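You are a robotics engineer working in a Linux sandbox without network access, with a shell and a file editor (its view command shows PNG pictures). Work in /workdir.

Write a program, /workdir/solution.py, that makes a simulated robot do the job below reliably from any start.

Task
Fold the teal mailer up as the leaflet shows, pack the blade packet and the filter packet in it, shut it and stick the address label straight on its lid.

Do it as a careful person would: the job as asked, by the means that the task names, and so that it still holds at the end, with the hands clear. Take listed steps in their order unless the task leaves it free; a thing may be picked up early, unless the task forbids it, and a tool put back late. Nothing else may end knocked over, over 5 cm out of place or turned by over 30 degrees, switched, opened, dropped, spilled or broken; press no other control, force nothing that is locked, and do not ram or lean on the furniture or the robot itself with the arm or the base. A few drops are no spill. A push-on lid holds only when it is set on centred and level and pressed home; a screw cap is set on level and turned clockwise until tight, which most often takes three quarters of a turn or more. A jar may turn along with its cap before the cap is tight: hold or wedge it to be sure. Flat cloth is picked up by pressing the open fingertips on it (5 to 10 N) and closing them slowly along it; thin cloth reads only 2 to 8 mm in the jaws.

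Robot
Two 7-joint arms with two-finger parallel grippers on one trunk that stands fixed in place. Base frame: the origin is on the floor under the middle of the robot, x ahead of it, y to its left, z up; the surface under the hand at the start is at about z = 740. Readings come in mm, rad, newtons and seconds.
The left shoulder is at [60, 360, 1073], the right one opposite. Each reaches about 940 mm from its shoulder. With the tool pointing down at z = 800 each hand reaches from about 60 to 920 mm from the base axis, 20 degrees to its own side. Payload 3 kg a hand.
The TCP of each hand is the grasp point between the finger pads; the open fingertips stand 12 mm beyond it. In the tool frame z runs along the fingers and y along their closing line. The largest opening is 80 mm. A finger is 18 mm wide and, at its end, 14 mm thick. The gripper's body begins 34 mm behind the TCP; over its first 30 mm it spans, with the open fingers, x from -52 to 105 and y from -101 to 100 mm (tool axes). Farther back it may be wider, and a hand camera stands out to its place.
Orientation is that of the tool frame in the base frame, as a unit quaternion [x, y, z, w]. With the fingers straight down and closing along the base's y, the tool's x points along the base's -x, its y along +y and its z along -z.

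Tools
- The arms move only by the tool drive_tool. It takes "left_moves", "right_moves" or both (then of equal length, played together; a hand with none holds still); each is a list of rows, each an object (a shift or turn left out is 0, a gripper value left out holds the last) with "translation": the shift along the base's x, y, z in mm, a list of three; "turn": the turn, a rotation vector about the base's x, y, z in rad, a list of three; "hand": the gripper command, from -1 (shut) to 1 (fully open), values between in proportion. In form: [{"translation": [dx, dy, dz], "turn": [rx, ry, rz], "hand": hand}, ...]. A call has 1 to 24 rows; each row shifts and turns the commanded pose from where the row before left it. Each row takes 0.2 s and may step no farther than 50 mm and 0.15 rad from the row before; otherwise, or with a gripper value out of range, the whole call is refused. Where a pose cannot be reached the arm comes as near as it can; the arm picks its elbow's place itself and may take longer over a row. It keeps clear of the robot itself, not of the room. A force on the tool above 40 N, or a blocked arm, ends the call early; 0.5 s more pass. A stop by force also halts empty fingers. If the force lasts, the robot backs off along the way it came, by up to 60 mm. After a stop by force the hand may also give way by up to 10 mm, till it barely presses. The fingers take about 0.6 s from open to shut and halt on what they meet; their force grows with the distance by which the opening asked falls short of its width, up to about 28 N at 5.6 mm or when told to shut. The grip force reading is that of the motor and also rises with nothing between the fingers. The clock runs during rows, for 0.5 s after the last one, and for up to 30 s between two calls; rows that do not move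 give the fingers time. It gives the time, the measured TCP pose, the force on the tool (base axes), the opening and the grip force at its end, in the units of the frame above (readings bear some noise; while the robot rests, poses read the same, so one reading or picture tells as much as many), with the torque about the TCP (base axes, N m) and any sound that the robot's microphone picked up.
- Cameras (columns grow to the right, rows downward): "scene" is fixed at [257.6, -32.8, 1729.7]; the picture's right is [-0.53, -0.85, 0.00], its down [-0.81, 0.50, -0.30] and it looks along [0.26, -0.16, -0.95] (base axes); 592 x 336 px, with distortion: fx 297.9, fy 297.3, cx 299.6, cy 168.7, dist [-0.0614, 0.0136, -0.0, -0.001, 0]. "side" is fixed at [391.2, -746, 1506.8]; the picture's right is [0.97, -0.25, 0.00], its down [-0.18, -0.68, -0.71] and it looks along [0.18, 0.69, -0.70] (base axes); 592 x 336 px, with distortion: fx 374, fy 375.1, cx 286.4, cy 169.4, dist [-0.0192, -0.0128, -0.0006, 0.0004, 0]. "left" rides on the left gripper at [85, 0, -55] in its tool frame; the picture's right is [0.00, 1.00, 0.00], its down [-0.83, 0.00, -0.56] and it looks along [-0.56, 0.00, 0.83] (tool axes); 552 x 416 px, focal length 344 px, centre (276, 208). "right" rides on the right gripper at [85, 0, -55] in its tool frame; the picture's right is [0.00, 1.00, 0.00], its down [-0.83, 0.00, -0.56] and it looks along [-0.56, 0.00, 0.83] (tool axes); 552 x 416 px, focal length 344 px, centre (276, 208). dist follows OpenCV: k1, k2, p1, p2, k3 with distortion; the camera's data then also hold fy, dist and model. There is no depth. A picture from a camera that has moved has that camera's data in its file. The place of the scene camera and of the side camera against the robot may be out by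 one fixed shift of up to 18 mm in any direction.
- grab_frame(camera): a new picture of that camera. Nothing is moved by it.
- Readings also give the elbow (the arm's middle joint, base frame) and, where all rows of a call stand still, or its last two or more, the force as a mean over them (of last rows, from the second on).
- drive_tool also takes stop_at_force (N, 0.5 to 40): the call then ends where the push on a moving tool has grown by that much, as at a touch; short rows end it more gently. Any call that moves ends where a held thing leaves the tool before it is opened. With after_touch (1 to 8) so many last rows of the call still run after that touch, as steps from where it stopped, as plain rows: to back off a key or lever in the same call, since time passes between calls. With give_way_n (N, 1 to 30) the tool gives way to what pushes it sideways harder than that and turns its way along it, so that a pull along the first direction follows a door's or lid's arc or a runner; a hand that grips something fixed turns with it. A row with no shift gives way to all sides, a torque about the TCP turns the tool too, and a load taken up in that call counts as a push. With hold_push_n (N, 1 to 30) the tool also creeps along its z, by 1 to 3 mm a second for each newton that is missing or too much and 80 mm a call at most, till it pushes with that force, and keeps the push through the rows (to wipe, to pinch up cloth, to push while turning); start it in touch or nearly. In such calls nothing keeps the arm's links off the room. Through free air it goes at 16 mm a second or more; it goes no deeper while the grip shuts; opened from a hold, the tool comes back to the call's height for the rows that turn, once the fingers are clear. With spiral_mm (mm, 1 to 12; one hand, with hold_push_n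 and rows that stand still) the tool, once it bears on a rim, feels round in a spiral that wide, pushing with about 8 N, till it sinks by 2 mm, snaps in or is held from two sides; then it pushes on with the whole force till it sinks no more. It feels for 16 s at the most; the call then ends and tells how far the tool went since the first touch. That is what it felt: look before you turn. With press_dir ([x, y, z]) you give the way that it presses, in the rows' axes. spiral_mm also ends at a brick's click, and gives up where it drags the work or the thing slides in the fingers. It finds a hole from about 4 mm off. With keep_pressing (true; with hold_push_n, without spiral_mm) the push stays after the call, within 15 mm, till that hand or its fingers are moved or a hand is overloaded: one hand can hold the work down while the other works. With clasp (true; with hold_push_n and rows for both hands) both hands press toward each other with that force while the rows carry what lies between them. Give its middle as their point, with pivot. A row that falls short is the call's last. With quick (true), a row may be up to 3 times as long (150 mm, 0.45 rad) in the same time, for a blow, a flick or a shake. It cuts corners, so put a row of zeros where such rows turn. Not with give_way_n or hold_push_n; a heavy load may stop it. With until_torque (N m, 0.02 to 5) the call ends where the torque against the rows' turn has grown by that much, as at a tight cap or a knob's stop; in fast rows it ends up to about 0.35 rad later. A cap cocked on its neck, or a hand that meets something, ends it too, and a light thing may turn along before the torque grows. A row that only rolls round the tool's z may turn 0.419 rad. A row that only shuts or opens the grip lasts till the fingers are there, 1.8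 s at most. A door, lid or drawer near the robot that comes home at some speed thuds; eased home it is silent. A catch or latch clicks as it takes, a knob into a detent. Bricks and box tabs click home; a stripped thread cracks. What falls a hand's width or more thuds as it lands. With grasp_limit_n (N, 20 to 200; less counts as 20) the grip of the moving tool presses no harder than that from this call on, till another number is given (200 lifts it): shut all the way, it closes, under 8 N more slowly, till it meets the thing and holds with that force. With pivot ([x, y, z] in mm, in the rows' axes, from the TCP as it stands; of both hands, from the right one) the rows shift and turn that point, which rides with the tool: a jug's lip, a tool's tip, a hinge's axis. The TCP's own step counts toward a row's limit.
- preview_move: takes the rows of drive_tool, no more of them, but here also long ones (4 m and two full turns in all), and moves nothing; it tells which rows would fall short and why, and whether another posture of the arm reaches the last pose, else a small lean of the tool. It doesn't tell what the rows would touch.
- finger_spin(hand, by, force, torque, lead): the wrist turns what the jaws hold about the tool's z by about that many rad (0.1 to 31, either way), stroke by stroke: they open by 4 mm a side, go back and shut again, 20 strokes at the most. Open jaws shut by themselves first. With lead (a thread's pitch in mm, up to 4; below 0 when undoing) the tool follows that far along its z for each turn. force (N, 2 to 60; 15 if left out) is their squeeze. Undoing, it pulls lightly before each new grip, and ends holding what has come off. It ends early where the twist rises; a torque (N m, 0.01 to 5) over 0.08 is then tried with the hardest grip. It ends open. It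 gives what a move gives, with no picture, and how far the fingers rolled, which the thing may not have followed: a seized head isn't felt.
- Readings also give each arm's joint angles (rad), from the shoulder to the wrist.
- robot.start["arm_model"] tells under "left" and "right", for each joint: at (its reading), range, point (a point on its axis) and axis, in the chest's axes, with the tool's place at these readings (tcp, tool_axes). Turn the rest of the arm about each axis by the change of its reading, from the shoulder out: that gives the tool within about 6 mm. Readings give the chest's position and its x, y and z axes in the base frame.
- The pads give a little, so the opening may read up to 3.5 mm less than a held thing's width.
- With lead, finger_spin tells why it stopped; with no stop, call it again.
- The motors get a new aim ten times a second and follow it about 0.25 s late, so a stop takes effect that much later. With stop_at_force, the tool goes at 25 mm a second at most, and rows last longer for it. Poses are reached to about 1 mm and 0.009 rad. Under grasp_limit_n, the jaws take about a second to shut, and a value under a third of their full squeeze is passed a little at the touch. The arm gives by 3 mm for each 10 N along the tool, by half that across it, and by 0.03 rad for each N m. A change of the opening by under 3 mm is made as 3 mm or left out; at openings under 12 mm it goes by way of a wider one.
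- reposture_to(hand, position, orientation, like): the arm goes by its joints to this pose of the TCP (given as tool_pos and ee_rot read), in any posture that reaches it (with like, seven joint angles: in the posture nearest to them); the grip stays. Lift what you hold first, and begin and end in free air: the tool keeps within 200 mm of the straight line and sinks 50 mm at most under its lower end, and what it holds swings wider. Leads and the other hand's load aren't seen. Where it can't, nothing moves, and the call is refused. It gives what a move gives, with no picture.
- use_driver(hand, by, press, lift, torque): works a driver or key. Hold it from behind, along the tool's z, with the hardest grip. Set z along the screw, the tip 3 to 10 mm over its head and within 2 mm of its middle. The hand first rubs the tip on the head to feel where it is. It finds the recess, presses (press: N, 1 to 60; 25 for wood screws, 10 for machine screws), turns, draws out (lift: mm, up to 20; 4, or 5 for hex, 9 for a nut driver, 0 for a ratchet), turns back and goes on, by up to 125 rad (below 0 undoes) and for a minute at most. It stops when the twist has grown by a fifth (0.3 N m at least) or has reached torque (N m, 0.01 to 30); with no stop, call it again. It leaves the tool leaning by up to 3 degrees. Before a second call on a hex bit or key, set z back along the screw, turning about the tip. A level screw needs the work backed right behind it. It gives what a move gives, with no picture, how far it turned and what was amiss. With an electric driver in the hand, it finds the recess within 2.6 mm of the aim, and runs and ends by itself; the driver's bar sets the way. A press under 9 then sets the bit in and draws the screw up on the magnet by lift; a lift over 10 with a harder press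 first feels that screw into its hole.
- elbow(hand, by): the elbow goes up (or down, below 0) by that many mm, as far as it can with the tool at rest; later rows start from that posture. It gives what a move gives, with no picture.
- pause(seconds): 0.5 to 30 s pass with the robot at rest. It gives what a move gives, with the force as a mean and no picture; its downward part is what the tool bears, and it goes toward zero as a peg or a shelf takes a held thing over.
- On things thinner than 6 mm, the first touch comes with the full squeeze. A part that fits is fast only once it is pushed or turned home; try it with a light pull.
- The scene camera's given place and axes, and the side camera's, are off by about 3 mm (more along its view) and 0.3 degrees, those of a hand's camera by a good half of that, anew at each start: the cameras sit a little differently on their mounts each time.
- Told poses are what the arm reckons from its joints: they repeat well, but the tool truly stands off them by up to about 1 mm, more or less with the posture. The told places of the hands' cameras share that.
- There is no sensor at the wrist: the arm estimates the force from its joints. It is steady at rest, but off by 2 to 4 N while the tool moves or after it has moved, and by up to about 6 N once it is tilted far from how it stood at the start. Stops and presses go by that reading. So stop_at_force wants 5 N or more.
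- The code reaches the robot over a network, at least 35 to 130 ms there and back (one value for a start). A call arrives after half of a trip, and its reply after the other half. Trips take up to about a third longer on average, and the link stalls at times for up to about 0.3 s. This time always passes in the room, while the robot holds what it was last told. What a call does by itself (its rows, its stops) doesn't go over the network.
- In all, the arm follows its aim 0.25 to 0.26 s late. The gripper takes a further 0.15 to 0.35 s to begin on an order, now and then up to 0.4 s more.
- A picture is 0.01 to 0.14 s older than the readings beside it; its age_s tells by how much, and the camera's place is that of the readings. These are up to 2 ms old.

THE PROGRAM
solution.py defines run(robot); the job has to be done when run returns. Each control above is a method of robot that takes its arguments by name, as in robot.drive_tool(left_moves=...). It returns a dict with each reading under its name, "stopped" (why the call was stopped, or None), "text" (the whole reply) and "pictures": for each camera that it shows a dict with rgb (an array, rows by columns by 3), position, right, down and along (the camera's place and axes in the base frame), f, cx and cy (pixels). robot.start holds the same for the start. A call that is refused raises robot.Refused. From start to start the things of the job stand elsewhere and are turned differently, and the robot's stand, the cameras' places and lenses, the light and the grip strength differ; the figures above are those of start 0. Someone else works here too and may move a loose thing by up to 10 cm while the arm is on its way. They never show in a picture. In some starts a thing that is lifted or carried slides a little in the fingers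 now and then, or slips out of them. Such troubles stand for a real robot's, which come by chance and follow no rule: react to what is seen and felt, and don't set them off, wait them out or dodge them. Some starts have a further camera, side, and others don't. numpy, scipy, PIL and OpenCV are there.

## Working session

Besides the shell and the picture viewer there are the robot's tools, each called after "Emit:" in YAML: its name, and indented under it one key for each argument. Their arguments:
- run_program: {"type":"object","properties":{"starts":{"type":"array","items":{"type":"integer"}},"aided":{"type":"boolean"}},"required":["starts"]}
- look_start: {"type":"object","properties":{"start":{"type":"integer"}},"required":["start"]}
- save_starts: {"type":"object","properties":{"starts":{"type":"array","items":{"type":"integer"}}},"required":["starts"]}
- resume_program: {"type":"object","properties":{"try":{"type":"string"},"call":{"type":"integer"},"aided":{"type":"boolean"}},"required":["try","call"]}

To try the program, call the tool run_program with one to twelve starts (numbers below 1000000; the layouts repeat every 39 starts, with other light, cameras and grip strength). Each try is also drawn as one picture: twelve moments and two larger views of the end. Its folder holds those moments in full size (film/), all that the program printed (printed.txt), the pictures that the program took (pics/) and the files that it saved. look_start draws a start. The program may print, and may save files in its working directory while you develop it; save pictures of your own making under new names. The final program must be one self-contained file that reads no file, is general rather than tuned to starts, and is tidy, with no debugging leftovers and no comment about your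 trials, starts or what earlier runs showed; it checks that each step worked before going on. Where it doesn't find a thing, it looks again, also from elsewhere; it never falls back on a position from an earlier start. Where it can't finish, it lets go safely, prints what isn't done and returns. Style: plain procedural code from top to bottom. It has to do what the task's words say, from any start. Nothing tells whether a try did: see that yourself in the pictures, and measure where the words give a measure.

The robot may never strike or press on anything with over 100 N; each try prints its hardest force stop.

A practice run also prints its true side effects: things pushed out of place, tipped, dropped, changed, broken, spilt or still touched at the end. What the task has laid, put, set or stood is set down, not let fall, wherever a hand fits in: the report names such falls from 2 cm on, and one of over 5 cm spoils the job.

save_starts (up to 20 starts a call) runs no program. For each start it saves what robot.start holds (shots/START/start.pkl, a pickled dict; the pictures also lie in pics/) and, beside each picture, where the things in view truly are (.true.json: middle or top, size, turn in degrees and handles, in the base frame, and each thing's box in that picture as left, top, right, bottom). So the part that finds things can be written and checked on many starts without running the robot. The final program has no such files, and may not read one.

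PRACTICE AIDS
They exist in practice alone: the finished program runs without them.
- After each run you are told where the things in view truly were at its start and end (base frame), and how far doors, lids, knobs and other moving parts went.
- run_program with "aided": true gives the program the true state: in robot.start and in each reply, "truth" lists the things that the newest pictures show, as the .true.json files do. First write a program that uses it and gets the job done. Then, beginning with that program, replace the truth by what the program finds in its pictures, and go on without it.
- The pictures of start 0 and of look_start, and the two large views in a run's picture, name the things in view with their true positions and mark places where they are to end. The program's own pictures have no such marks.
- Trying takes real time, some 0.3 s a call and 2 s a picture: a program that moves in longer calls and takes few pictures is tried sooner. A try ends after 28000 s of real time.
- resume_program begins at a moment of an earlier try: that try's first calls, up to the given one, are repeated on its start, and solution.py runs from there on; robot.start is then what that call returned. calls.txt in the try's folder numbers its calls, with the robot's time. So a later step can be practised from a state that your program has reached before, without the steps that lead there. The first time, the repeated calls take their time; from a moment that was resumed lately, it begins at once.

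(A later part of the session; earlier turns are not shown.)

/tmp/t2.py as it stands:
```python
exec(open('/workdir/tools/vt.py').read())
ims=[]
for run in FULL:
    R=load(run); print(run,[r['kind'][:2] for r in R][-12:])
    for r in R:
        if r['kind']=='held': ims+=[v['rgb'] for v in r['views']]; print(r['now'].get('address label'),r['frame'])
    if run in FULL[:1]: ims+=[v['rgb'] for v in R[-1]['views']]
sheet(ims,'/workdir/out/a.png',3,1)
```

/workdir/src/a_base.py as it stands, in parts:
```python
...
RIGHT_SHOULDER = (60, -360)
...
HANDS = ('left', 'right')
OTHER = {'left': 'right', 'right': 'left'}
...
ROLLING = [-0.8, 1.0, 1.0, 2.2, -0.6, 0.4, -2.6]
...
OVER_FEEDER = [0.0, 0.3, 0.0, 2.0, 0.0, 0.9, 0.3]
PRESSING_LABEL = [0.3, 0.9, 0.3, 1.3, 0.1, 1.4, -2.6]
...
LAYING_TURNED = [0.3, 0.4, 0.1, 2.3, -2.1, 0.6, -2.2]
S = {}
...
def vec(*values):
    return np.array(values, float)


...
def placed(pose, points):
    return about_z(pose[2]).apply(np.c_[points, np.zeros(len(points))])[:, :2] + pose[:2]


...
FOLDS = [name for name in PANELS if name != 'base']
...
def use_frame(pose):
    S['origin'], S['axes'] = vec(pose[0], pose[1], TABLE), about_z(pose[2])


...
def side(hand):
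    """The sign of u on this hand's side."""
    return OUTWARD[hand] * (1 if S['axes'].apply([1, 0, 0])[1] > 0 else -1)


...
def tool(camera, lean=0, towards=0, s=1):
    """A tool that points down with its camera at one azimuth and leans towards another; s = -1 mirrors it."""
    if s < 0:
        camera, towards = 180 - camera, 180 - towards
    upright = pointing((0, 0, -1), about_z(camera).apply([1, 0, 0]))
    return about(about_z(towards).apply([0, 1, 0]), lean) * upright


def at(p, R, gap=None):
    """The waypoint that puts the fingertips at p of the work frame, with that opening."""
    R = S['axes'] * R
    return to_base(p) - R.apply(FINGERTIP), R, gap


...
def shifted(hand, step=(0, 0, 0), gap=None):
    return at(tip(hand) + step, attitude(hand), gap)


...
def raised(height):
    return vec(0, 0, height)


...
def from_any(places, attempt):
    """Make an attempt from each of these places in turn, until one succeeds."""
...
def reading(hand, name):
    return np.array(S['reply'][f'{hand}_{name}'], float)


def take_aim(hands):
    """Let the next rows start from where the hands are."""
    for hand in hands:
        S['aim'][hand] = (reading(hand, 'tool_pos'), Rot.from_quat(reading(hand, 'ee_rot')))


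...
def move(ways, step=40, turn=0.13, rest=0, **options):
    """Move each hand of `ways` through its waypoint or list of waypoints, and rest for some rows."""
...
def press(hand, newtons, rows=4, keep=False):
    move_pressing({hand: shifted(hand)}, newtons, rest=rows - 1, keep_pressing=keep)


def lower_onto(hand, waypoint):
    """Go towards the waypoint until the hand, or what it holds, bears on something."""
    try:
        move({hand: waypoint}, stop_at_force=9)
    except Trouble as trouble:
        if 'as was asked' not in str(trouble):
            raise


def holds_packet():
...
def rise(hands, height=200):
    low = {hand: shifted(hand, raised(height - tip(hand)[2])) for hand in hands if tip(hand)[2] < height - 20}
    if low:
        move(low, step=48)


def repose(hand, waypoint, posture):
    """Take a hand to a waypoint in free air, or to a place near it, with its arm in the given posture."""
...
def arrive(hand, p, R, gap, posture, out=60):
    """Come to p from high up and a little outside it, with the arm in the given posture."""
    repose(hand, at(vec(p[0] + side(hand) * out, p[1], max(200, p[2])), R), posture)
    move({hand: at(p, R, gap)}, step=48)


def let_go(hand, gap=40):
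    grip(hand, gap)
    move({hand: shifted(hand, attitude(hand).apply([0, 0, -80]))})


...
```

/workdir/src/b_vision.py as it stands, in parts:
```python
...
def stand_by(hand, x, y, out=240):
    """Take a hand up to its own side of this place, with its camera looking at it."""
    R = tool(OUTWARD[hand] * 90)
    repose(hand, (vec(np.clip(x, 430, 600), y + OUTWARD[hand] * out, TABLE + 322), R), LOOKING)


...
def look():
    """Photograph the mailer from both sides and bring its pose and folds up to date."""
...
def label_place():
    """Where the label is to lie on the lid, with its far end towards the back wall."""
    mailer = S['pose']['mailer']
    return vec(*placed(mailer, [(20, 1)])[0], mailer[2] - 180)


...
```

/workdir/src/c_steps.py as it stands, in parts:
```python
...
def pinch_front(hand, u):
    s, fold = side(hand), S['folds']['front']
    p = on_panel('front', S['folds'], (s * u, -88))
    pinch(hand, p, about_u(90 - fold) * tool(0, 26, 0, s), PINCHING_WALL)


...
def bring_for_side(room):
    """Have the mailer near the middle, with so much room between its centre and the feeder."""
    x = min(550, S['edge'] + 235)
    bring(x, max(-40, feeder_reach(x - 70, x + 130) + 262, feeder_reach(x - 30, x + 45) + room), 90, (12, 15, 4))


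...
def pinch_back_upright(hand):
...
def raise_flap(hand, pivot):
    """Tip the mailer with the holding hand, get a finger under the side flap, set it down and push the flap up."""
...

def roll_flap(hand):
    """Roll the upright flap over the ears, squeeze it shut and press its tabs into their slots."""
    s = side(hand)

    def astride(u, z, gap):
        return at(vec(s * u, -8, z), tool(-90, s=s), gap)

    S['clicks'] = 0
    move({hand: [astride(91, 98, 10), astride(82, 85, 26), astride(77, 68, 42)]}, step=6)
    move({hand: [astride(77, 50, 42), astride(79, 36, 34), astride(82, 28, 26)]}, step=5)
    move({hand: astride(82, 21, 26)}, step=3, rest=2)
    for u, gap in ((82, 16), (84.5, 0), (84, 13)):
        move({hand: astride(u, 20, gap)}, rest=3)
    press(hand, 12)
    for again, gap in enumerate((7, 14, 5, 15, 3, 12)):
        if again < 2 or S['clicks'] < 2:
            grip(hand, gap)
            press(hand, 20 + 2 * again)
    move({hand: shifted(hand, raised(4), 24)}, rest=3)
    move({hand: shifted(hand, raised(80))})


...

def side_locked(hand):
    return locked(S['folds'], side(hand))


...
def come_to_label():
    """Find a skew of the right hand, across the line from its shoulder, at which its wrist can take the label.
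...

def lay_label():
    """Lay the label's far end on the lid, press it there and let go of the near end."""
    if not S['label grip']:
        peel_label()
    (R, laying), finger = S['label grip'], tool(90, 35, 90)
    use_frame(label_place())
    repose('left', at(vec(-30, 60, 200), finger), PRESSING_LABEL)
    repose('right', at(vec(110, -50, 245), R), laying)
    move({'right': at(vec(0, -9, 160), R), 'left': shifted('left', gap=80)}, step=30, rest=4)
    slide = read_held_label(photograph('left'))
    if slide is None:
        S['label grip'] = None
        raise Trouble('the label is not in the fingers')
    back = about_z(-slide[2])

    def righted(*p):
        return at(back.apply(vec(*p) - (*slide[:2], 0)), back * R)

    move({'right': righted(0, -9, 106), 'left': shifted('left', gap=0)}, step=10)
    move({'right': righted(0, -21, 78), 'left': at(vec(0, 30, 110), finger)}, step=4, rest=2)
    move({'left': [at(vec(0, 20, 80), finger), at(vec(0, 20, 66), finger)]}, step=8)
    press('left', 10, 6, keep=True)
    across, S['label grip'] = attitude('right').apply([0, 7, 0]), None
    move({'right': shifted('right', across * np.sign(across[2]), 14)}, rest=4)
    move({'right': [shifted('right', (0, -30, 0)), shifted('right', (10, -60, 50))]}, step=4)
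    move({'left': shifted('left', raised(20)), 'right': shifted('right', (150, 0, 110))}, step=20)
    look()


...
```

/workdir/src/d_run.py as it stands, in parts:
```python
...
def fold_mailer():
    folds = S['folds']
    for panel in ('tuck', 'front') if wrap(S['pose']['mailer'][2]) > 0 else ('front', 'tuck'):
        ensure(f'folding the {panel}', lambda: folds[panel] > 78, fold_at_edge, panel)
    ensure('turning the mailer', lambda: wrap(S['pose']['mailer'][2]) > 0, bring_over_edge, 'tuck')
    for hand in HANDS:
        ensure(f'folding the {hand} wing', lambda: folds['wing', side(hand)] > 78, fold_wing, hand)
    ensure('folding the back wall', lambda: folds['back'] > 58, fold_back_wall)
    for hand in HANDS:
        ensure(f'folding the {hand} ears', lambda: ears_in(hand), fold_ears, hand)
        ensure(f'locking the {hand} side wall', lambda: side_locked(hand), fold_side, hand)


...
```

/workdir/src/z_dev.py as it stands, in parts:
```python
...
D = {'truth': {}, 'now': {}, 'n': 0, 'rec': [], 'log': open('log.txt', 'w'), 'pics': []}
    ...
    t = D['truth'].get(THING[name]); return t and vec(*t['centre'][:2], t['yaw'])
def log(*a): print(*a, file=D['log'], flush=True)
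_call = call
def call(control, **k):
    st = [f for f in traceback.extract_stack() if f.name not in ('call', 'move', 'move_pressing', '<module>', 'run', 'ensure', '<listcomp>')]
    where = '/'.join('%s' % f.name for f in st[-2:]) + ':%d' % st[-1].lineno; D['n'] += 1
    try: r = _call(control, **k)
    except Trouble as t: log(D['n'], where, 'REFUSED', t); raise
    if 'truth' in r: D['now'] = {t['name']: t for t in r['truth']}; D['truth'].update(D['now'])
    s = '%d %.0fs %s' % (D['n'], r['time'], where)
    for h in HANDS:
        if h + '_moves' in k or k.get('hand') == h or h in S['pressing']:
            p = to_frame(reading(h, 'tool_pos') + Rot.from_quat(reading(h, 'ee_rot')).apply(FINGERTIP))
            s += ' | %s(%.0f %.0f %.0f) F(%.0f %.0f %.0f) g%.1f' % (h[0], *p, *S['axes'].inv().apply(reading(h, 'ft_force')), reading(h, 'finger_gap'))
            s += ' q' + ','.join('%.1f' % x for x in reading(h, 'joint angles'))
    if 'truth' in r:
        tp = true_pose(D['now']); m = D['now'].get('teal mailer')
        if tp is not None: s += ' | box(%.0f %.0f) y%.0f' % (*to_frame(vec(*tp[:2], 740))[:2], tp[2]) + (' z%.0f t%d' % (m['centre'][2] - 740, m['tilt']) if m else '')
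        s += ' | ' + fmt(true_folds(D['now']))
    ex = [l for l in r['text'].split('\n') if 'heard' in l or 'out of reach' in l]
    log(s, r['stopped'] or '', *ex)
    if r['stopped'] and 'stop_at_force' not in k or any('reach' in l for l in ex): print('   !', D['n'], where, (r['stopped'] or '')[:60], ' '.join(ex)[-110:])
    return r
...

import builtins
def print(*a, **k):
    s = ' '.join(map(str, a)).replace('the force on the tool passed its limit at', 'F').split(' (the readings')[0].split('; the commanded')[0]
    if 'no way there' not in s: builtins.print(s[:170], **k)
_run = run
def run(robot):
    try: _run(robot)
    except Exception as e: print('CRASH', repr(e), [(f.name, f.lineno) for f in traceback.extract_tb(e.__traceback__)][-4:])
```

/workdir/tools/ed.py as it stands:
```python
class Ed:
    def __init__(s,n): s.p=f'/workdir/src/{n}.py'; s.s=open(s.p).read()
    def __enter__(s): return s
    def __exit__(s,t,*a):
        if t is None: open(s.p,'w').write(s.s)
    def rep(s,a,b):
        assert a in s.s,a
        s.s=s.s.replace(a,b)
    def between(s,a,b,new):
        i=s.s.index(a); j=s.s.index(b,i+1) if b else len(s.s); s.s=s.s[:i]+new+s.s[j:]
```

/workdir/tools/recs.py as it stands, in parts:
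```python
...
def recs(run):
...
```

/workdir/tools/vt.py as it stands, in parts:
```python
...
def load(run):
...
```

```bash
cd /workdir && PYTHONPATH=tools python - <<'E'
from ed import *
with Ed('z_dev') as e:
    e.rep("def log(*a): print(*a, file=D['log'], flush=True)", "import builtins\ndef log(*a): builtins.print(*a, file=D['log'], flush=True)")
E
python - <<'E'
import pickle
L=pickle.load(open('/tmp/labs.pkl','rb')); print(type(L)); print(list(L.items())[:2] if isinstance(L,dict) else L[:2])
E
cat tools/recs.py; ls shots | head -50 | tr '\n' ' '
```

```text
<class 'dict'>
[(0, (644.0, -459.0, -93.0)), (1, (674.0, -301.0, -92.0))]
import pickle,cv2,numpy as np,sys
def recs(run):
    out=[]
    with open(f'/workdir/runs/{run}/rec.pkl','rb') as f:
        while True:
            try: r=pickle.load(f)
            except EOFError: break
            for v in r['views']: v['rgb']=cv2.imdecode(v['rgb'],1)
            r['run']=run; out.append(r)
    return out
def sheet(ims,path,cols=3,scale=1):
    h=max(i.shape[0] for i in ims); w=max(i.shape[1] for i in ims); rows=-(-len(ims)//cols); S=np.zeros((rows*h,cols*w,3),np.uint8)
    for k,i in enumerate(ims): S[k//cols*h:k//cols*h+i.shape[0],k%cols*w:k%cols*w+i.shape[1]]=i
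    cv2.imwrite(path,cv2.resize(S,None,fx=scale,fy=scale,interpolation=cv2.INTER_AREA if scale<1 else cv2.INTER_CUBIC)[...,::-1])
0 1 10 11 12 13 14 15 16 17 18 19 2 20 21 22 23 24 25 26 27 28 29 3 30 31 32 33 34 35 36 37 38 4 5 6 7 8 9 
```

```bash
cd /workdir && python - <<'E'
import pickle
L=pickle.load(open('/tmp/labs.pkl','rb'))
open('/tmp/t2.py','w').write('LABS=%r\n'%L+'''
def run(robot):
    S.update(robot=robot, reply=robot.start, aim={}, pressing=set(), clicks=0, pose={}, hoped={}, folds=dict.fromkeys(FOLDS, 0.0))
    take_aim(HANDS); use_frame((0,0,0))
    f=open('out.txt','w'); finger=tool(90,35,90)
    def P(*a): builtins.print(*a,file=f,flush=True)
    for k,p in LABS.items():
        dx,dy=vec(*p[:2])-RIGHT_SHOULDER; bearing=p[2]+90-np.degrees(np.arctan2(dy,dx))
        if abs(bearing-37.5)>24: continue
        S['pose']['label']=vec(*p); x,y=placed(vec(*p),[(0,45)])[0]
        for mx,my in ((535,-40),(480,30)):
            try:
                use_frame((0,0,0)); stand_by('left', 530, 0); stand_by('right',530,0)
                repose('right', at(vec(x - 90, y, 210), tool(180)), OVER_FEEDER); use_frame(p)
                R,laying=come_to_label(); move({'right':[at(vec(0,-30,140),R),at(vec(0,-10,200),R)]}); q=reading('right','joint angles').round(1)
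                S['pose']['mailer']=vec(mx,my,87); use_frame(label_place())
                repose('left', at(vec(-30, 60, 200), finger), PRESSING_LABEL)
                n=D['n']
                try: repose('right', at(vec(110, -50, 245), R), laying); res='ok'
                except Trouble as t:
                    res=str(t)[:300]
                    try: repose('right', at(vec(60, -40, 220), R), laying); res+=' ALT ok'
                    except Trouble as t: res+=' ALT no'
                P(k,p,round(bearing),(mx,my),laying is LAYING_TURNED,q,D['n']-n,reading('right','joint angles').round(1),res)
            except Trouble as t: P(k,p,'FAIL',t)
''')
E
tools/mkdev /tmp/t2.py
```

```text
1870 solution.py
```

Emit:
run_program:
  starts: [0]
  aided: true

```text
start 0: the program ran to its end; ended at 517 s after 208 calls; force stops 0; side effects: none; picture: runs/064_start0/film.png
truly, at the start (base frame, mm): teal mailer middle [653.0, -98.0, 741.0], turned 101.0 degrees; blade packet middle [492.0, 114.0, 748.0], turned 94.0 degrees; teal mailer inside top [649.0, -98.0, 743.0], turned 101.0 degrees; filter packet middle [736.0, 183.0, 748.0], turned -141.0 degrees; address label middle [644.0, -459.0, 815.0], turned -93.0 degrees; teal mailer right inner wall middle [618.0, 81.0, 741.0], turned to 0.0 degrees (shut 90.0, open 0.0); teal mailer right wall top middle [624.0, 49.0, 741.0], turned to 0.0 degrees (shut 90.0, open 0.0); yellow charging plug middle [624.0, 281.0, 746.0], turned -90.0 degrees; teal mailer right front ear middle [712.0, 25.0, 741.0], turned to -0.0 degrees (shut 90.0, open 0.0); teal mailer right outer wall middle [630.0, 18.0, 741.0], turned to -0.0 degrees (shut 90.0, open 0.0); yellow charging plug middle [624.0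, 329.0, 746.0], turned -90.0 degrees; teal mailer left lid wing middle [510.0, -226.0, 741.0], turned to 0.0 degrees (shut 90.0, open 0.0); teal mailer right back ear middle [552.0, -7.0, 741.0], turned to 0.0 degrees (shut 90.0, open 0.0); red charging lead middle [503.0, 305.0, 743.0]; teal mailer left back ear middle [594.0, -220.0, 741.0], turned to 0.0 degrees (shut 90.0, open 0.0); teal mailer lid middle [491.0, -129.0, 741.0], turned to -0.0 degrees (shut 90.0, open 0.0)
truly, at the end (base frame, mm): teal mailer middle [653.0, -98.0, 741.0], turned 101.0 degrees; blade packet middle [492.0, 114.0, 748.0], turned 94.0 degrees; teal mailer inside top [649.0, -98.0, 743.0], turned 101.0 degrees; filter packet middle [736.0, 183.0, 748.0], turned -141.0 degrees; address label middle [644.0, -459.0, 815.0], turned -93.0 degrees; teal mailer right inner wall middle [618.0, 81.0, 741.0], turned to 0.0 degrees (shut 90.0, open 0.0); teal mailer right wall top middle [624.0, 49.0, 741.0], turned to 0.0 degrees (shut 90.0, open 0.0); teal mailer right back ear middle [552.0, -7.0, 741.0], turned to 0.0 degrees (shut 90.0, open 0.0); teal mailer right outer wall middle [630.0, 18.0, 741.0], turned to -0.0 degrees (shut 90.0, open 0.0); teal mailer right lid wing middle [472.0, -33.0, 741.0], turned to 0.0 degrees (shut 90.0, open 0.0); teal mailer tuck flap middle [415.0, -144.0, 741.0], turned to -0.0 degrees (shut 90.0, open 0.0); teal mailer right front ear middle [712.0, 25.0, 741.0], turned to -0.0 degrees (shut 90.0, open 0.0); teal mailer lid middle [491.0, -129.0, 741.0], turned to -0.0 degrees (shut 90.0, open 0.0); teal mailer back wall middle [571.0, -114.0, 741.0], turned to -0.0 degrees (shut 90.0, open 0.0); yellow charging plug middle [624.0, 281.0, 746.0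], turned -90.0 degrees; red charging lead middle [503.0, 305.0, 743.0]
truly, parts that move: teal mailer right inner wall turns from 90 (shut) to 0 (open) degrees: 0 at the start, 0 to 0 on the way, 0 at the end; teal mailer right wall top turns from 90 (shut) to 0 (open) degrees: 0 at the start, 0 to 0 on the way, 0 at the end; teal mailer right front ear turns from 90 (shut) to 0 (open) degrees: -0 at the start, -0 to -0 on the way, -0 at the end; teal mailer right outer wall turns from 90 (shut) to 0 (open) degrees: -0 at the start, -0 to -0 on the way, -0 at the end; teal mailer left lid wing turns from 90 (shut) to 0 (open) degrees: 0 at the start, 0 to 0 on the way, 0 at the end; teal mailer right back ear turns from 90 (shut) to 0 (open) degrees: 0 at the start, 0 to 0 on the way, 0 at the end; teal mailer left back ear turns from 90 (shut) to 0 (open) degrees: 0 at the start, 0 to 0 on the way, 0 at the end; teal mailer lid turns from 90 (shut) to 0 (open) degrees: -0 at the start, -0 to -0 on the way, -0 at the end
```

```bash
cd /workdir && cat runs/064_start0/out.txt | cut -c1-420; grep REFUSED runs/064_start0/log.txt | cut -c1-400 | head -5
```

```text
2 (794.0, -359.0, -73.0) 17 (535, -40) False [ 0.4  0.5 -0.4  1.9 -1.8  0.4  0.2] 1 [-0.1  0.2  1.   2.3 -1.2  1.4  0.4] ok
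2 (794.0, -359.0, -73.0) 17 (480, 30) False [ 0.4  0.5 -0.4  1.9 -1.8  0.4  0.2] 1 [ 0.1  0.3  1.   2.2 -1.1  1.6  0.5] ok
3 (623.0, -409.0, -62.0) 33 (535, -40) True [-0.4  0.1  0.2  2.4  1.8  0.5 -0.7] 1 [ 0.3 -0.2  0.2  2.6 -1.7  0.4 -2.6] ok
3 (623.0, -409.0, -62.0) 33 (480, 30) True [-0.4  0.1  0.2  2.4  1.8  0.5 -0.7] 1 [ 0.5 -0.2  0.3  2.7 -1.5  0.6 -2.6] ok
4 (603.0, -460.0, -69.0) 31 (535, -40) True [-0.4  0.1  0.2  2.4  1.8  0.4 -0.7] 1 [ 0.3 -0.2  0.2  2.6 -1.7  0.4 -2.6] ok
4 (603.0, -460.0, -69.0) 31 (480, 30) True [-0.5  0.1  0.3  2.4  1.9  0.4 -0.7] 1 [ 0.5 -0.2  0.3  2.7 -1.5  0.6 -2.6] ok
7 (589.0, -449.0, -64.0) 36 (535, -40) True [ 0.1  0.  -0.3  2.5  1.8  0.5 -0.7] 1 [ 0.3 -0.2  0.2  2.7 -1.7  0.4 -2.6] ok
7 (589.0, -449.0, -64.0) 36 (480, 30) True [ 0.   0.  -0.3  2.5  1.8  0.5 -0.7] 1 [ 0.5 -0.2  0.3  2.7 -1.5  0.6 -2.6] ok
10 (644.0, -366.0, -69.0) 22 (535, -40) False [ 0.2  0.1 -0.1  2.4 -2.2  0.6  0.5] 1 [-0.1  0.2  1.   2.3 -1.2  1.4  0.4] ok
10 (644.0, -366.0, -69.0) 22 (480, 30) False [ 0.   0.1  0.   2.4 -2.2  0.6  0.5] 1 [ 0.1  0.3  1.   2.2 -1.1  1.6  0.5] ok
16 (609.0, -414.0, -80.0) 16 (535, -40) False [-0.4  0.1  0.4  2.5 -2.   0.7  0.4] 1 [-0.1  0.2  1.   2.3 -1.2  1.4  0.4] ok
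16 (609.0, -414.0, -80.0) 16 (480, 30) False [-0.3  0.1  0.3  2.5 -2.   0.7  0.4] 1 [ 0.2  0.3  0.9  2.2 -1.1  1.6  0.4] ok
17 (675.0, -330.0, -61.0) 26 (535, -40) False [ 0.1  0.2 -0.1  2.3 -2.3  0.5  0.5] 1 [-0.1  0.2  1.   2.3 -1.2  1.4  0.4] ok
17 (675.0, -330.0, -61.0) 26 (480, 30) False [ 0.1  0.2 -0.1  2.3 -2.3  0.5  0.5] 1 [ 0.1  0.3  1.   2.2 -1.1  1.6  0.5] ok
22 (725.0, -316.0, -62.0) 24 (535, -40) False [ 0.4  0.3 -0.3  2.1 -2.2  0.4  0.5] 1 [-0.1  0.2  1.   2.3 -1.2  1.4  0.4] ok
22 (725.0, -316.0, -62.0) 24 (480, 30) False [ 0.3  0.3 -0.3  2.1 -2.2  0.5  0.5] 1 [ 0.1  0.3  1.   2.2 -1.1  1.6  0.5] ok
25 (758.0, -436.0, -58.0) 38 (535, -40) True [-0.1  0.4 -0.1  1.9  1.5  0.6 -0.4] 1 [ 0.3 -0.2  0.2  2.7 -1.7  0.4 -2.6] ok
25 (758.0, -436.0, -58.0) 38 (480, 30) True [-0.1  0.4 -0.1  1.9  1.5  0.6 -0.4] 1 [ 0.5 -0.2  0.3  2.7 -1.5  0.6 -2.6] ok
29 (458.0, -462.0, -66.0) 38 (535, -40) True [-0.4 -0.3  0.   2.9  1.7  0.6 -0.8] 1 [ 0.3 -0.2  0.2  2.6 -1.7  0.4 -2.5] ok
29 (458.0, -462.0, -66.0) 38 (480, 30) True [-0.4 -0.3  0.   2.9  1.7  0.6 -0.8] 1 [ 0.4 -0.2  0.4  2.7 -1.5  0.6 -2.6] ok
32 (722.0, -279.0, -65.0) 18 (535, -40) False [ 0.4  0.3 -0.2  2.1 -2.   0.5  0.4] 1 [-0.1  0.2  1.   2.3 -1.2  1.4  0.4] ok
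32 (722.0, -279.0, -65.0) 18 (480, 30) False [ 0.4  0.3 -0.2  2.1 -2.   0.5  0.4] 1 [ 0.1  0.3  1.   2.2 -1.1  1.6  0.5] ok
33 (640.0, -256.0, -54.0) 26 (535, -40) False [ 0.2  0.1 -0.   2.4 -2.3  0.6  0.5] 1 [-0.1  0.2  1.   2.3 -1.2  1.4  0.4] ok
33 (640.0, -256.0, -54.0) 26 (480, 30) False [ 0.2  0.1  0.   2.4 -2.3  0.6  0.5] 1 [ 0.1  0.3  1.   2.2 -1.1  1.6  0.5] ok
37 (761.0, -477.0, -78.0) 21 (535, -40) False [ 0.1  0.4 -0.3  1.9 -2.   0.4  0.4] 1 [-0.1  0.2  1.   2.3 -1.2  1.4  0.4] ok
37 (761.0, -477.0, -78.0) 21 (480, 30) False [ 0.1  0.4 -0.3  1.9 -2.   0.4  0.4] 1 [ 0.1  0.3  1.   2.2 -1.1  1.6  0.5] ok
```

```bash
cd /workdir && grep "^#" runs/063_start163/log.txt | tail -6 | cut -c1-200; python - <<'E'
import sys; sys.path.insert(0,'tools')
from recs import *
for r in recs('063_start163')[-5:]: print(r['kind'], r['n'], r['S']['pose']['mailer'], r['S']['lane'], r['S']['edge'])
E
tools/L 063_start163 455 470 150
```

```text
# filter [655. 201.  -0.] e(-0 0 -0) 0.99
# filter [654. 201.  -0.] e(-1 0 -0) 0.78
# pack (535 -39 90)  m0.73  w+:94/84 be-:78/90 t-:90/80 i-:90/99
# filter [551. -36.  90.] e(1 3 0) 0.91
# shut_lid (534 -38 87)   li=89 tu=88 be-:78/90 t-:90/80 i-:90/99
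# label [ 590. -449.  -64.] e(1 0 -0) 0.9518072289156627
packet 413 [534.96045102 -38.95548005  90.01343636] -60 363.95033498669665
mailer 428 [534.96045102 -38.95548005  90.01343636] -60 363.95033498669665
packet 428 [534.89053559 -38.92709481  90.02245199] -60 363.95033498669665
mailer 463 [534.89053559 -38.92709481  90.02245199] -60 363.95033498669665
label 466 [534.38157041 -38.20564409  87.06474139] -60 363.95033498669665
455 939s _run_code/shut_lid:1592 | l(40 81 126) F(-1 -0 1) g50.8 | r(-9 -38 61) F(-1 0 12) g0.0 | box(-0 -1)
456 941s _run_code/shut_lid:1593 | r(-9 -37 70) F(1 -3 -3) g0.0 | box(-0 -1) y87 z1 t0 | fr=89 li=92 tu=88 fe+=90 t+=90 w+=89 fe-=90 o-=90
457 944s _run_code/shut_lid:1594 | r(-9 -37 190) F(-0 -1 -2) g0.0 | box(-0 -1) y87 z1 t0 | fr=89 ba=91 li=92 tu=88 fe+=90 be+=90 o+=90 t+=
458 945s views_from_both_sides/rise:317 | l(40 81 201) F(0 -0 1) g50.8 | box(-0 -1) y87 z1 t0 | fr=89 ba=91 li=92 tu=88 t+=90 w+=89 fe-=90 o
459 948s from_any/attempt:323 | l(240 -0 310) F(-1 -0 2) g50.8 | box(-0 -1) y87 z1 t0 | fr=89 li=92 tu=88 fe+=90 t+=90 w+=89 fe-=90 o-=90 
460 951s from_any/attempt:323 | r(-240 1 311) F(1 -2 -3) g0.0 | box(-0 -1) y87 z1 t0 | be+=90 o+=90 t+=90 i+=89 w+=89 fe-=90 be-=90 o-=90 
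461 953s attempt/views_from_both_sides:792 | l(240 -0 310) F(1 1 1) g79.6 | r(-240 0 310) F(1 -3 -2) g79.4
464 960s from_any/attempt:323 | r(539 -431 210) F(2 0 -3) g79.4 | box(536 -39) y87 z1 t0 | fe+=90 be+=90 o+=90 t+=90 i+=89 w+=89 t-=80 
465 962s attempt/grip:307 | r(540 -431 210) F(2 0 -2) g79.4 | box(536 -39) y87 z1 t0 | fe+=90 be+=90 o+=90 t+=90 i+=89 w+=89 t-=80 
467 966s from_any/attempt:323 | r(0 -40 200) F(-2 1 -2) g79.4 | box(-393 128) y86 z1 t0 | fe+=90 be+=90 o+=90 t+=90 i+=89 w+=89 
469 967s lay_label/peel_label:1627 | r(0 -50 90) F(-1 -1 -1) g24.4 | box(-392 129) y87 z1 t0 | fe+=90 be+=90 o+=90 t+=90 i+=89 w+=89 t-=80
470 969s lay_label/peel_label:1628 | r(-1 -22 75) F(-1 -2 -3) g24.4 | box(-392 129) y87 z1 t0 | fe+=90 be+=90 o+=90 t+=90 i+=89 w+=89 o-=9
```

```bash
cd /workdir && tools/mkres 063_start163 463 'def packed(name): return True'
```

```text
1852 solution.py
state of call 463
```

Emit:
resume_program:
  try: "063_start163"
  call: 463
  aided: true

```text
start 163: the program ran to its end; ended at 999 s after 59 calls; force stops 0; side effects: spares label is still touched; picture: runs/065_start163/film.png
truly, at the start (base frame, mm): teal mailer middle [492.0, -180.0, 741.0], turned -78.0 degrees; blade packet middle [698.0, 198.0, 748.0], turned 137.0 degrees; teal mailer inside top [496.0, -179.0, 743.0], turned -78.0 degrees; filter packet middle [653.0, 85.0, 748.0], turned -33.0 degrees; address label middle [589.0, -449.0, 815.0], turned -64.0 degrees; teal mailer right front ear middle [435.0, -303.0, 741.0], turned to -0.0 degrees (shut 90.0, open 0.0); teal mailer right outer wall middle [516.0, -295.0, 741.0], turned to -0.0 degrees (shut 90.0, open 0.0); teal mailer right wall top middle [523.0, -326.0, 741.0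], turned to 0.0 degrees (shut 90.0, open 0.0); teal mailer right inner wall middle [530.0, -358.0, 741.0], turned to 0.0 degrees (shut 90.0, open 0.0); teal mailer front wall middle [411.0, -197.0, 741.0], turned to 0.0 degrees (shut 90.0, open 0.0); yellow charging plug middle [624.0, 281.0, 746.0], turned -90.0 degrees; teal mailer right back ear middle [595.0, -269.0, 741.0], turned to 0.0 degrees (shut 90.0, open 0.0); label feeder middle [630.0, -429.0, 777.0], turned -64.0 degrees; teal mailer left lid wing middle [634.0, -50.0, 741.0], turned to 0.0 degrees (shut 90.0, open 0.0); yellow charging plug middle [624.0, 329.0, 746.0], turned -90.0 degrees; teal mailer back wall middle [574.0, -163.0, 741.0], turned to -0.0 degrees (shut 90.0, open 0.0)
truly, at the end (base frame, mm): teal mailer middle [536.0, -39.0, 741.0], turned 87.0 degrees; blade packet middle [506.0, -36.0, 751.0], turned 89.0 degrees; teal mailer inside top [532.0, -39.0, 743.0], turned 87.0 degrees; filter packet middle [549.0, -39.0, 751.0], turned 87.0 degrees; address label middle [596.0, -446.0, 923.0], turned -65.0 degrees; teal mailer right wall top middle [540.0, 46.0, 800.0], turned to 90.4 degrees (shut 90.0, open 0.0); teal mailer lid middle [535.0, -39.0, 797.0], turned to 91.5 degrees (shut 90.0, open 0.0); label feeder middle [630.0, -429.0, 777.0], turned -64.0 degrees; teal mailer right front ear middle [571.0, 44.0, 769.0], turned to 89.5 degrees (shut 90.0, open 0.0); teal mailer front wall middle [590.0, -42.0, 770.0], turned to 89.2 degrees (shut 90.0, open 0.0); teal mailer right lid wing middle [539.0, 38.0, 776.0], turned to 88.9 degrees (shut 90.0, open 0.0); teal mailer tuck flap middle [587.0, -42.0, 769.0], turned to 88.0 degrees (shut 90.0, open 0.0); teal mailer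 right inner wall middle [540.0, 42.0, 771.0], turned to 88.9 degrees (shut 90.0, open 0.0); teal mailer right outer wall middle [541.0, 49.0, 771.0], turned to 89.5 degrees (shut 90.0, open 0.0); teal mailer right back ear middle [511.0, 48.0, 769.0], turned to 89.5 degrees (shut 90.0, open 0.0); teal mailer left wall top middle [531.0, -124.0, 800.0], turned to 80.1 degrees (shut 90.0, open 0.0)
truly, parts that move: teal mailer right front ear turns from 90 (shut) to 0 (open) degrees: -0 at the start, -52 to 152.4 on the way, 89.5 at the end; teal mailer right outer wall turns from 90 (shut) to 0 (open) degrees: -0 at the start, -0.8 to 90.5 on the way, 89.5 at the end; teal mailer right wall top turns from 90 (shut) to 0 (open) degrees: 0 at the start, -0.3 to 98.8 on the way, 90.4 at the end; teal mailer right inner wall turns from 90 (shut) to 0 (open) degrees: 0 at the start, -0.2 to 104 on the way, 88.9 at the end; teal mailer front wall turns from 90 (shut) to 0 (open) degrees: 0 at the start, 0 to 152.9 on the way, 89.2 at the end; teal mailer right back ear turns from 90 (shut) to 0 (open) degrees: 0 at the start, -0.6 to 135.3 on the way, 89.5 at the end; teal mailer left lid wing turns from 90 (shut) to 0 (open) degrees: 0 at the start, 0 to 155.1 on the way, 92.2 at the end; teal mailer back wall turns from 90 (shut) to 0 (open) degrees: -0 at the start, -0.2 to 134.6 on the way, 91 at the end
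468 956s run (534 -38 87) e(-36 7 5)  fr=90 ba=93 li=89 tu=88 fe+=90 be+=90 o+=90 t+=90 i+=90 w+=94 fe-=85 be-=78 o-=88 t-=90 i-=90 w-=94 be-:78/90 t-:90/80 i-:90/99
Stopped (gave up on laying the label on). Not done: labelling it.
```

```bash
cd /workdir && grep REFUSED runs/065_start163/log.txt | cut -c1-500 | head -7;  grep -v REFUSED runs/065_start163/log.txt | cut -c1-140 | sed -n 1,24p
```

```text
482 from_any/attempt:323 REFUSED reposture_to was refused: it found no way there; nothing moved
483 from_any/attempt:323 REFUSED reposture_to was refused: it found no way there; nothing moved
484 from_any/attempt:323 REFUSED reposture_to was refused: it found no way there; nothing moved
485 from_any/attempt:323 REFUSED reposture_to was refused: it found no way there; nothing moved
486 from_any/attempt:323 REFUSED reposture_to was refused: it found no way there; nothing moved
487 from_any/attempt:323 REFUSED reposture_to was refused: it found no way there; nothing moved
489 from_any/attempt:323 REFUSED reposture_to was refused: it found no way there; nothing moved
464 954s from_any/attempt:323 | l(240 -0 310) F(0 2 0) g79.6 q-0.4,-0.2,0.7,2.2,0.1,1.0,-1.3 | box(-5 -36) y82 z1 t0 | be+=90 o+=90 t+=90 i+
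465 955s from_any/attempt:323 | r(-240 1 310) F(1 -3 -2) g79.4 q-0.6,-0.3,0.8,2.3,0.2,1.0,-1.6 | box(-5 -36) y82 z1 t0 | be+=90 o+=90 t+=90 
466 956s attempt/views_from_both_sides:792 | l(240 -0 310) F(1 2 1) g79.6 q-0.4,-0.2,0.7,2.2,0.1,1.0,-1.3 | r(-240 1 310) F(0 -3 -2) g79.4 q
# run (534 -38 87) e(-36 7 5)  fr=90 ba=93 li=89 tu=88 fe+=90 be+=90 o+=90 t+=90 i+=90 w+=94 fe-=85 be-=78 o-=88 t-=90 i-=90 w-=94 be-:78/90
469 965s from_any/attempt:323 | r(539 -431 210) F(1 2 -1) g79.4 q0.1,-0.0,-0.2,2.4,-0.0,0.8,-0.1 | box(553 -42) y81 z1 t0 | fe+=90 be+=90 o+
470 967s attempt/grip:307 | r(540 -430 210) F(1 2 -1) g79.4 q0.1,-0.0,-0.2,2.4,-0.0,0.8,-0.1 | box(553 -42) y81 z1 t0 | fe+=90 be+=90 o+=90 
# label [ 589. -448.  -64.] e(0 1 -0) 0.963855421686747
472 970s from_any/attempt:323 | r(1 -40 200) F(-1 0 -4) g79.4 q0.0,-0.0,-0.3,2.6,1.7,0.5,-0.7 | box(-377 171) y98 z1 t0 | fe+=90 be+=90 o+=9
474 972s lay_label/peel_label:1627 | r(-1 -50 90) F(0 -2 -2) g24.4 q0.0,0.3,-0.3,2.5,2.0,0.7,-1.1 | box(-382 144) y81 z1 t0 | fe+=90 be+=90 
475 974s lay_label/peel_label:1628 | r(-1 -21 74) F(2 -1 -3) g24.4 q0.0,0.4,-0.3,2.4,2.1,0.7,-1.1 | box(-383 142) y80 z1 t0 | fe+=90 be+=90 
476 975s lay_label/peel_label:1629 | r(-1 -21 83) F(1 -1 -3) g24.4 q0.0,0.3,-0.3,2.4,2.1,0.7,-1.1 | box(-382 144) y81 z1 t0 | fe+=90 be+=90 
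477 978s peel_label/grip:307 | r(-1 -22 83) F(1 0 -3) g0.4 q0.0,0.3,-0.3,2.4,2.1,0.7,-1.0 | box(-382 144) y81 z1 t0 | fe+=90 be+=90 o+=90 t+
478 984s lay_label/peel_label:1632 | r(-1 -9 124) F(0 -1 -2) g0.4 q0.1,0.2,-0.3,2.4,2.0,0.6,-0.9 | box(-382 144) y81 z1 t0 | fe+=90 be+=90 o
479 984s lay_label/peel_label:1632 | r(-1 -9 124) F(0 -1 -2) g0.4 q0.1,0.2,-0.3,2.4,2.0,0.6,-0.9 | box(-382 144) y81 z1 t0 | fe+=90 be+=90 o
480 985s lay_label/peel_label:1633 | r(-2 -9 199) F(0 0 -5) g0.4 q0.1,0.0,-0.3,2.5,1.8,0.5,-0.7 | box(-377 171) y98 z1 t0 | fe+=90 be+=90 o+
481 988s from_any/attempt:323 | l(-30 59 199) F(-0 -1 2) g79.6 q0.3,0.9,0.3,1.1,0.0,1.7,-2.6 | box(17 46) y94 z1 t0 | fr=89 li=92 tu=88 fe+=
488 990s from_any/attempt:323 | l(-30 60 200) F(-0 -1 2) g79.6 q0.3,0.9,0.3,1.1,0.0,1.7,-2.6 | box(17 46) y94 z1 t0 | fr=89 li=92 tu=88 fe+=
495 992s from_any/attempt:323 | l(-30 59 200) F(0 -1 2) g79.6 q0.3,0.9,0.4,1.1,0.0,1.7,-2.6 | box(17 46) y94 z1 t0 | fr=89 li=92 tu=88 fe+=9
502 994s from_any/attempt:323 | l(-30 60 200) F(-1 -2 0) g79.6 q0.3,0.9,0.4,1.1,0.0,1.7,-2.6 | box(17 46) y94 z1 t0 | fr=89 li=92 tu=88 fe+=
509 996s from_any/attempt:323 | l(-31 60 200) F(1 1 -0) g79.6 q0.3,0.9,0.3,1.1,0.0,1.7,-2.6 | box(17 46) y94 z1 t0 | fr=89 li=92 tu=88 fe+=9
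516 998s from_any/attempt:323 | l(-30 60 200) F(0 -0 0) g79.6 q0.3,0.9,0.3,1.1,0.0,1.7,-2.6 | box(17 46) y94 z1 t0 | fr=89 li=92 tu=88 fe+=9
```

```bash
cd /workdir && for r in $(ls -d runs/0[45]* runs/06[0-3]*); do n=$(grep -c "roll_flap/press" $r/log.txt); [ $n -gt 0 ] && echo "$r presses $n heard $(grep roll_flap $r/log.txt | grep -o 'heard.*' | grep -o click | wc -l) $(grep -c 'left the tool' $r/printed.txt)"; done | awk '{printf "%s %s/%s/%s; ", substr($1,6), $3,$5,$6}'; echo; grep -h roll_flap runs/04*/log.txt | grep heard | sed 's/ q[-0-9.,]*//g' | sed 's/| box.*heard/heard/' | cut -c1-200 | tail -12
```

```text
055_start0 6/4/2; 055_start26 6/4/0; 055_start31 6/4/0; 055_start33 6/4/2; 057_start107 6/4/2; 057_start113 6/4/0; 057_start92 7/4/0; 059_start126 6/4/0; 059_start146 6/4/0; 059_start79 6/4/0; 059_start80 6/4/0; 059_start81 8/4/0; 059_start82 8/4/0; 062_start168 6/4/2; 063_start156 6/0/0; 063_start161 6/0/0; 063_start162 6/0/0; 063_start163 3/0/2; 063_start164 3/0/2; 063_start166 6/0/0; grep: runs/040_start31/log.txt: No such file or directory
bash: [: -gt: unary operator expected
grep: runs/041_start31/log.txt: No such file or directory
bash: [: -gt: unary operator expected
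grep: runs/042_start31/log.txt: No such file or directory
bash: [: -gt: unary operator expected
grep: runs/043_start31/log.txt: No such file or directory
bash: [: -gt: unary operator expected
grep: runs/044_start31/log.txt: No such file or directory
bash: [: -gt: unary operator expected
grep: runs/045_start31/log.txt: No such file or directory
bash: [: -gt: unary operator expected
grep: runs/046_start31/log.txt: No such file or directory
bash: [: -gt: unary operator expected
grep: runs/047_start0/log.txt: No such file or directory
bash: [: -gt: unary operator expected
grep: runs/047_start15/log.txt: No such file or directory
bash: [: -gt: unary operator expected
grep: runs/047_start23/log.txt: No such file or directory
bash: [: -gt: unary operator expected
grep: runs/047_start29/log.txt: No such file or directory
bash: [: -gt: unary operator expected
grep: runs/047_start33/log.txt: No such file or directory
bash: [: -gt: unary operator expected
grep: runs/047_start9/log.txt: No such file or directory
bash: [: -gt: unary operator expected
```

```bash
cd /workdir && ls runs | tr '\n' ' '; for r in 055_start0 055_start33 057_start107 062_start168 059_start81; do echo == $r; grep "roll_flap" $r/../runs/$r/log.txt runs/$r/log.txt 2>/dev/null | sed 's/^[^ ]*txt://; s/ q[-0-9.,]*//g' | sed 's/| box.*z[0-9]* t[0-9]* |//; s/fe[+-]=[0-9]* //g; s/be[+-]=[0-9]* //g; s/w[+-]=[0-9]* //g; s/fr=[0-9]* //;s/ba=[0-9]* //;s/li=[-0-9]* //;s/tu=[0-9]* //' | grep -n "heard\|left the" | cut -c1-250; done
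```

```text
003_start31 004_start31 005_start31 006_start31 007_start31 008_start31 009_start31 010_start31 011_start31 012_start31 013_start31 014_start31 015_start31 016_start31 017_start31 018_start31 019_start31 020_start31 021_start31 022_start31 023_start31 024_start31 025_start31 026_start31 027_start31 028_start31 029_start31 030_start31 031_start31 032_start31 033_start31 034_start31 035_start31 036_start31 037_start31 038_start31 039_start31 040_start31 041_start31 042_start31 043_start31 044_start31 045_start31 046_start31 047_start0 047_start15 047_start23 047_start29 047_start33 047_start9 048_start23 048_start31 048_start33 048_start9 049_start23 049_start31 049_start9 050_start31 051_start31 052_start31 053_start23 053_start31 053_start9 054_start23 054_start26 054_start31 054_start33 055_start0 055_start26 055_start31 055_start33 056_start41 056_start48 056_start50 056_start53 056_start58 056_start61 056_start64 056_start68 056_start69 056_start74 056_start75 056_start77 057_start107 057_start113 057_start87 057_start92 058_start87 059_start126 059_start146 059_start79 059_start80 059_start81 059_start82 060_start9 061_start146 062_start156 062_start161 062_start162 062_start163 062_start164 062_start166 062_start167 062_start168 062_start169 062_start171 062_start172 062_start173 063_start156 063_start161 063_start162 063_start163 063_start164 063_start166 064_start0 065_start163 == 055_start0
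7:261 539s roll_flap/press:267 | l(83 -8 15) F(2 1 12) g13.8 | r(-81 54 38) F(-2 -2 8) g2.7  o+=90 t+=88 i+=92  heard: click, click
21:323 651s roll_flap/grip:271 | l(52 -55 35) F(-0 -0 9) g2.7 | r(-85 -8 16) F(-2 3 12) g9.2  o+=90 t+=89 i+=90 o-=90 t-=82 i-=99  heard: click, click
== 055_start33
7:277 544s roll_flap/press:267 | l(83 -8 16) F(-0 2 11) g13.2 | r(-83 55 38) F(1 -1 9) g2.7  o+=90 t+=83 i+=96  heard: click, click
20:352 676s roll_flap/press:267 | l(51 -54 35) F(2 1 9) g2.7 | r(-84 -9 16) F(-2 3 10) g13.5  o+=90 t+=89 i+=90 o-=90 t-=82 i-=98  heard: click, click
== 057_start107
7:292 657s roll_flap/press:278 | l(83 -9 15) F(0 2 12) g12.9 | r(-83 56 38) F(3 -1 7) g2.7  o+=90 t+=89 i+=92  heard: click, click
20:386 841s roll_flap/press:278 | l(51 -55 35) F(-1 3 9) g2.7 | r(-83 -8 15) F(-2 4 11) g13.3  o+=90 t+=89 i+=90 o-=90 t-=86 i-=93  heard: click, click
== 062_start168
7:238 548s roll_flap/press:288 | l(83 -9 15) F(0 2 10) g12.9 | r(-82 54 38) F(1 -1 8) g2.8  o+=90 t+=84 i+=96  heard: click, click
20:299 669s roll_flap/press:288 | l(52 -56 35) F(0 -2 8) g2.8 | r(-84 -9 16) F(-3 0 10) g13.6  o+=90 t+=89 i+=90 o-=90 t-=80 i-=99  heard: click, click
== 059_start81
11:295 640s roll_flap/press:288 | l(82 -8 14) F(3 4 20) g14.3 | r(-84 54 38) F(0 1 9) g2.9  o+=90 t+=89 i+=91  heard: click, click
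28:374 790s roll_flap/press:288 | l(52 -55 35) F(0 -2 8) g2.9 | r(-84 -8 15) F(-4 8 26) g15.4  o+=90 t+=88 i+=91 o-=90 t-=90 i-=90  heard: click, click
```

```bash
cd /workdir && PYTHONPATH=tools python - <<'E'
from ed import *
with Ed('c_steps') as e:
    e.between('def roll_flap(hand):','def side_locked(hand):','''def astride_wall(hand, u, z, gap):
    s = side(hand)
    return at(vec(s * u, -8, z), tool(-90, s=s), gap)


def roll_flap(hand):
    """Roll the upright flap over the ears."""
    S['clicks'] = 0
    move({hand: [astride_wall(hand, *place) for place in ((91, 98, 10), (82, 85, 26), (77, 68, 42))]}, step=6)
    move({hand: [astride_wall(hand, *place) for place in ((77, 50, 42), (79, 36, 34), (82, 28, 26))]}, step=5)


def press_tabs(hand):
    """Squeeze the rolled wall shut and press it down until both of its tabs have clicked into their slots."""
    move({hand: astride_wall(hand, 82, 21, 26)}, step=3, rest=2)
    for u, gap in ((82, 16), (84.5, 0), (84, 13)):
        tolerating('left the tool', move, {hand: astride_wall(hand, u, 20, gap)}, rest=3)
    tolerating('left the tool', press, hand, 12)
    for again, gap in enumerate((7, 14, 5, 15, 3, 12)):
        if again < 2 or S['clicks'] < 2:
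            tolerating('left the tool', grip, hand, gap)
            tolerating('left the tool', press, hand, 20 + 2 * again)
    move({hand: shifted(hand, raised(4), 24)}, rest=3)
    move({hand: shifted(hand, raised(80))})


def fold_side(hand):
    bring_for_side(395 if hand == 'right' else 240)
    s, holder = side(hand), OTHER[hand]
    first = not side_locked(holder)
    if first:
        pinch_back_upright(holder)
    else:
        pinch_front(holder, 52)
    press(holder, 8 if first else 10, keep=True)
    S['hoped'] = {(name, s): 90 for name in ('outer', 'top', 'inner')} | {'back': 89}
    if side_locked(hand):
        arrive(hand, vec(s * 84, -8, 100), tool(-90, s=s), 40, ROLLING)
        move({hand: [astride_wall(hand, 84, 50, 40), astride_wall(hand, 82, 28, 26)]}, step=8)
    else:
        raise_flap(hand, 208 if first else 88)
        roll_flap(hand)
    press_tabs(hand)
    let_go(holder)
    look()
    if side_locked(hand):
        S['folds'].update({('front ear', s): 90, ('back ear', s): 90})


''')
    e.rep('''    repose('right', at(vec(110, -50, 245), R), laying)
''','''    from_any([200, 270, 340], bring_label_over)
''')
    e.rep('''def lay_label():''','''def bring_label_over(height):
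    R, laying = S['label grip']
    rise(['right'], height)
    repose('right', at(vec(110, -50, height + 45), R), laying)


def lay_label():''')
    e.rep("    (R, laying), finger = S['label grip'], tool(90, 35, 90)","    R, finger = S['label grip'][0], tool(90, 35, 90)")
with Ed('a_base') as e:
    e.rep('''def call(control''','''def tolerating(stop, step, *arguments, **options):
    """Do a step that may well end in this stop."""
    try:
        step(*arguments, **options)
    except Trouble as trouble:
        if stop not in str(trouble):
            raise


def call(control''')
    e.rep('''    try:
        move({hand: waypoint}, stop_at_force=9)
    except Trouble as trouble:
        if 'as was asked' not in str(trouble):
            raise
''','''    tolerating('as was asked', move, {hand: waypoint}, stop_at_force=9)
''')
with Ed('d_run') as e:
    e.rep("lambda: side_locked(hand), fold_side","lambda: side_locked(hand) and S['clicks'] >= 2, fold_side")
E
cat tools/ed.py; grep -n "def side_locked" -A3 src/c_steps.py; python - <<'E'
import sys; sys.path.insert(0,'/workdir/tools')
from recs import *
for r in recs('063_start163'):
    if r['kind']=='mailer' and r['n']>300: print(r['n'],r['S']['clicks'],end='; ')
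E
```

```text
class Ed:
    def __init__(s,n): s.p=f'/workdir/src/{n}.py'; s.s=open(s.p).read()
    def __enter__(s): return s
    def __exit__(s,t,*a):
        if t is None: open(s.p,'w').write(s.s)
    def rep(s,a,b):
        assert a in s.s,a
        s.s=s.s.replace(a,b)
    def between(s,a,b,new):
        i=s.s.index(a); j=s.s.index(b,i+1) if b else len(s.s); s.s=s.s[:i]+new+s.s[j:]
398:def side_locked(hand):
399-    return locked(S['folds'], side(hand))
400-
401-
326 2; 340 2; 369 2; 383 2; 408 2; 428 2; 463 2; 
```

```bash
cd /workdir && PYTHONPATH=tools python - <<'E'
from ed import *
with Ed('c_steps') as e:
    e.rep('''    move({hand: shifted(hand, raised(4), 24)}, rest=3)
    move({hand: shifted(hand, raised(80))})
''','''    S['latched'][hand] = S['clicks'] >= 2
    move({hand: shifted(hand, raised(4), 24)}, rest=3)
    move({hand: shifted(hand, raised(80))})
''')
with Ed('d_run') as e:
    e.rep("lambda: side_locked(hand) and S['clicks'] >= 2, fold_side","lambda: side_locked(hand) and S['latched'][hand], fold_side")
    e.rep("    S['label grip'] = None\n","    S['latched'], S['label grip'] = dict.fromkeys(HANDS, False), None\n")
E
tools/mkres 063_start163 326 "_s=survey
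def survey(x): _s(x); S['latched']={'left':True,'right':False}"
```

```text
1874 solution.py
state of call 326
```

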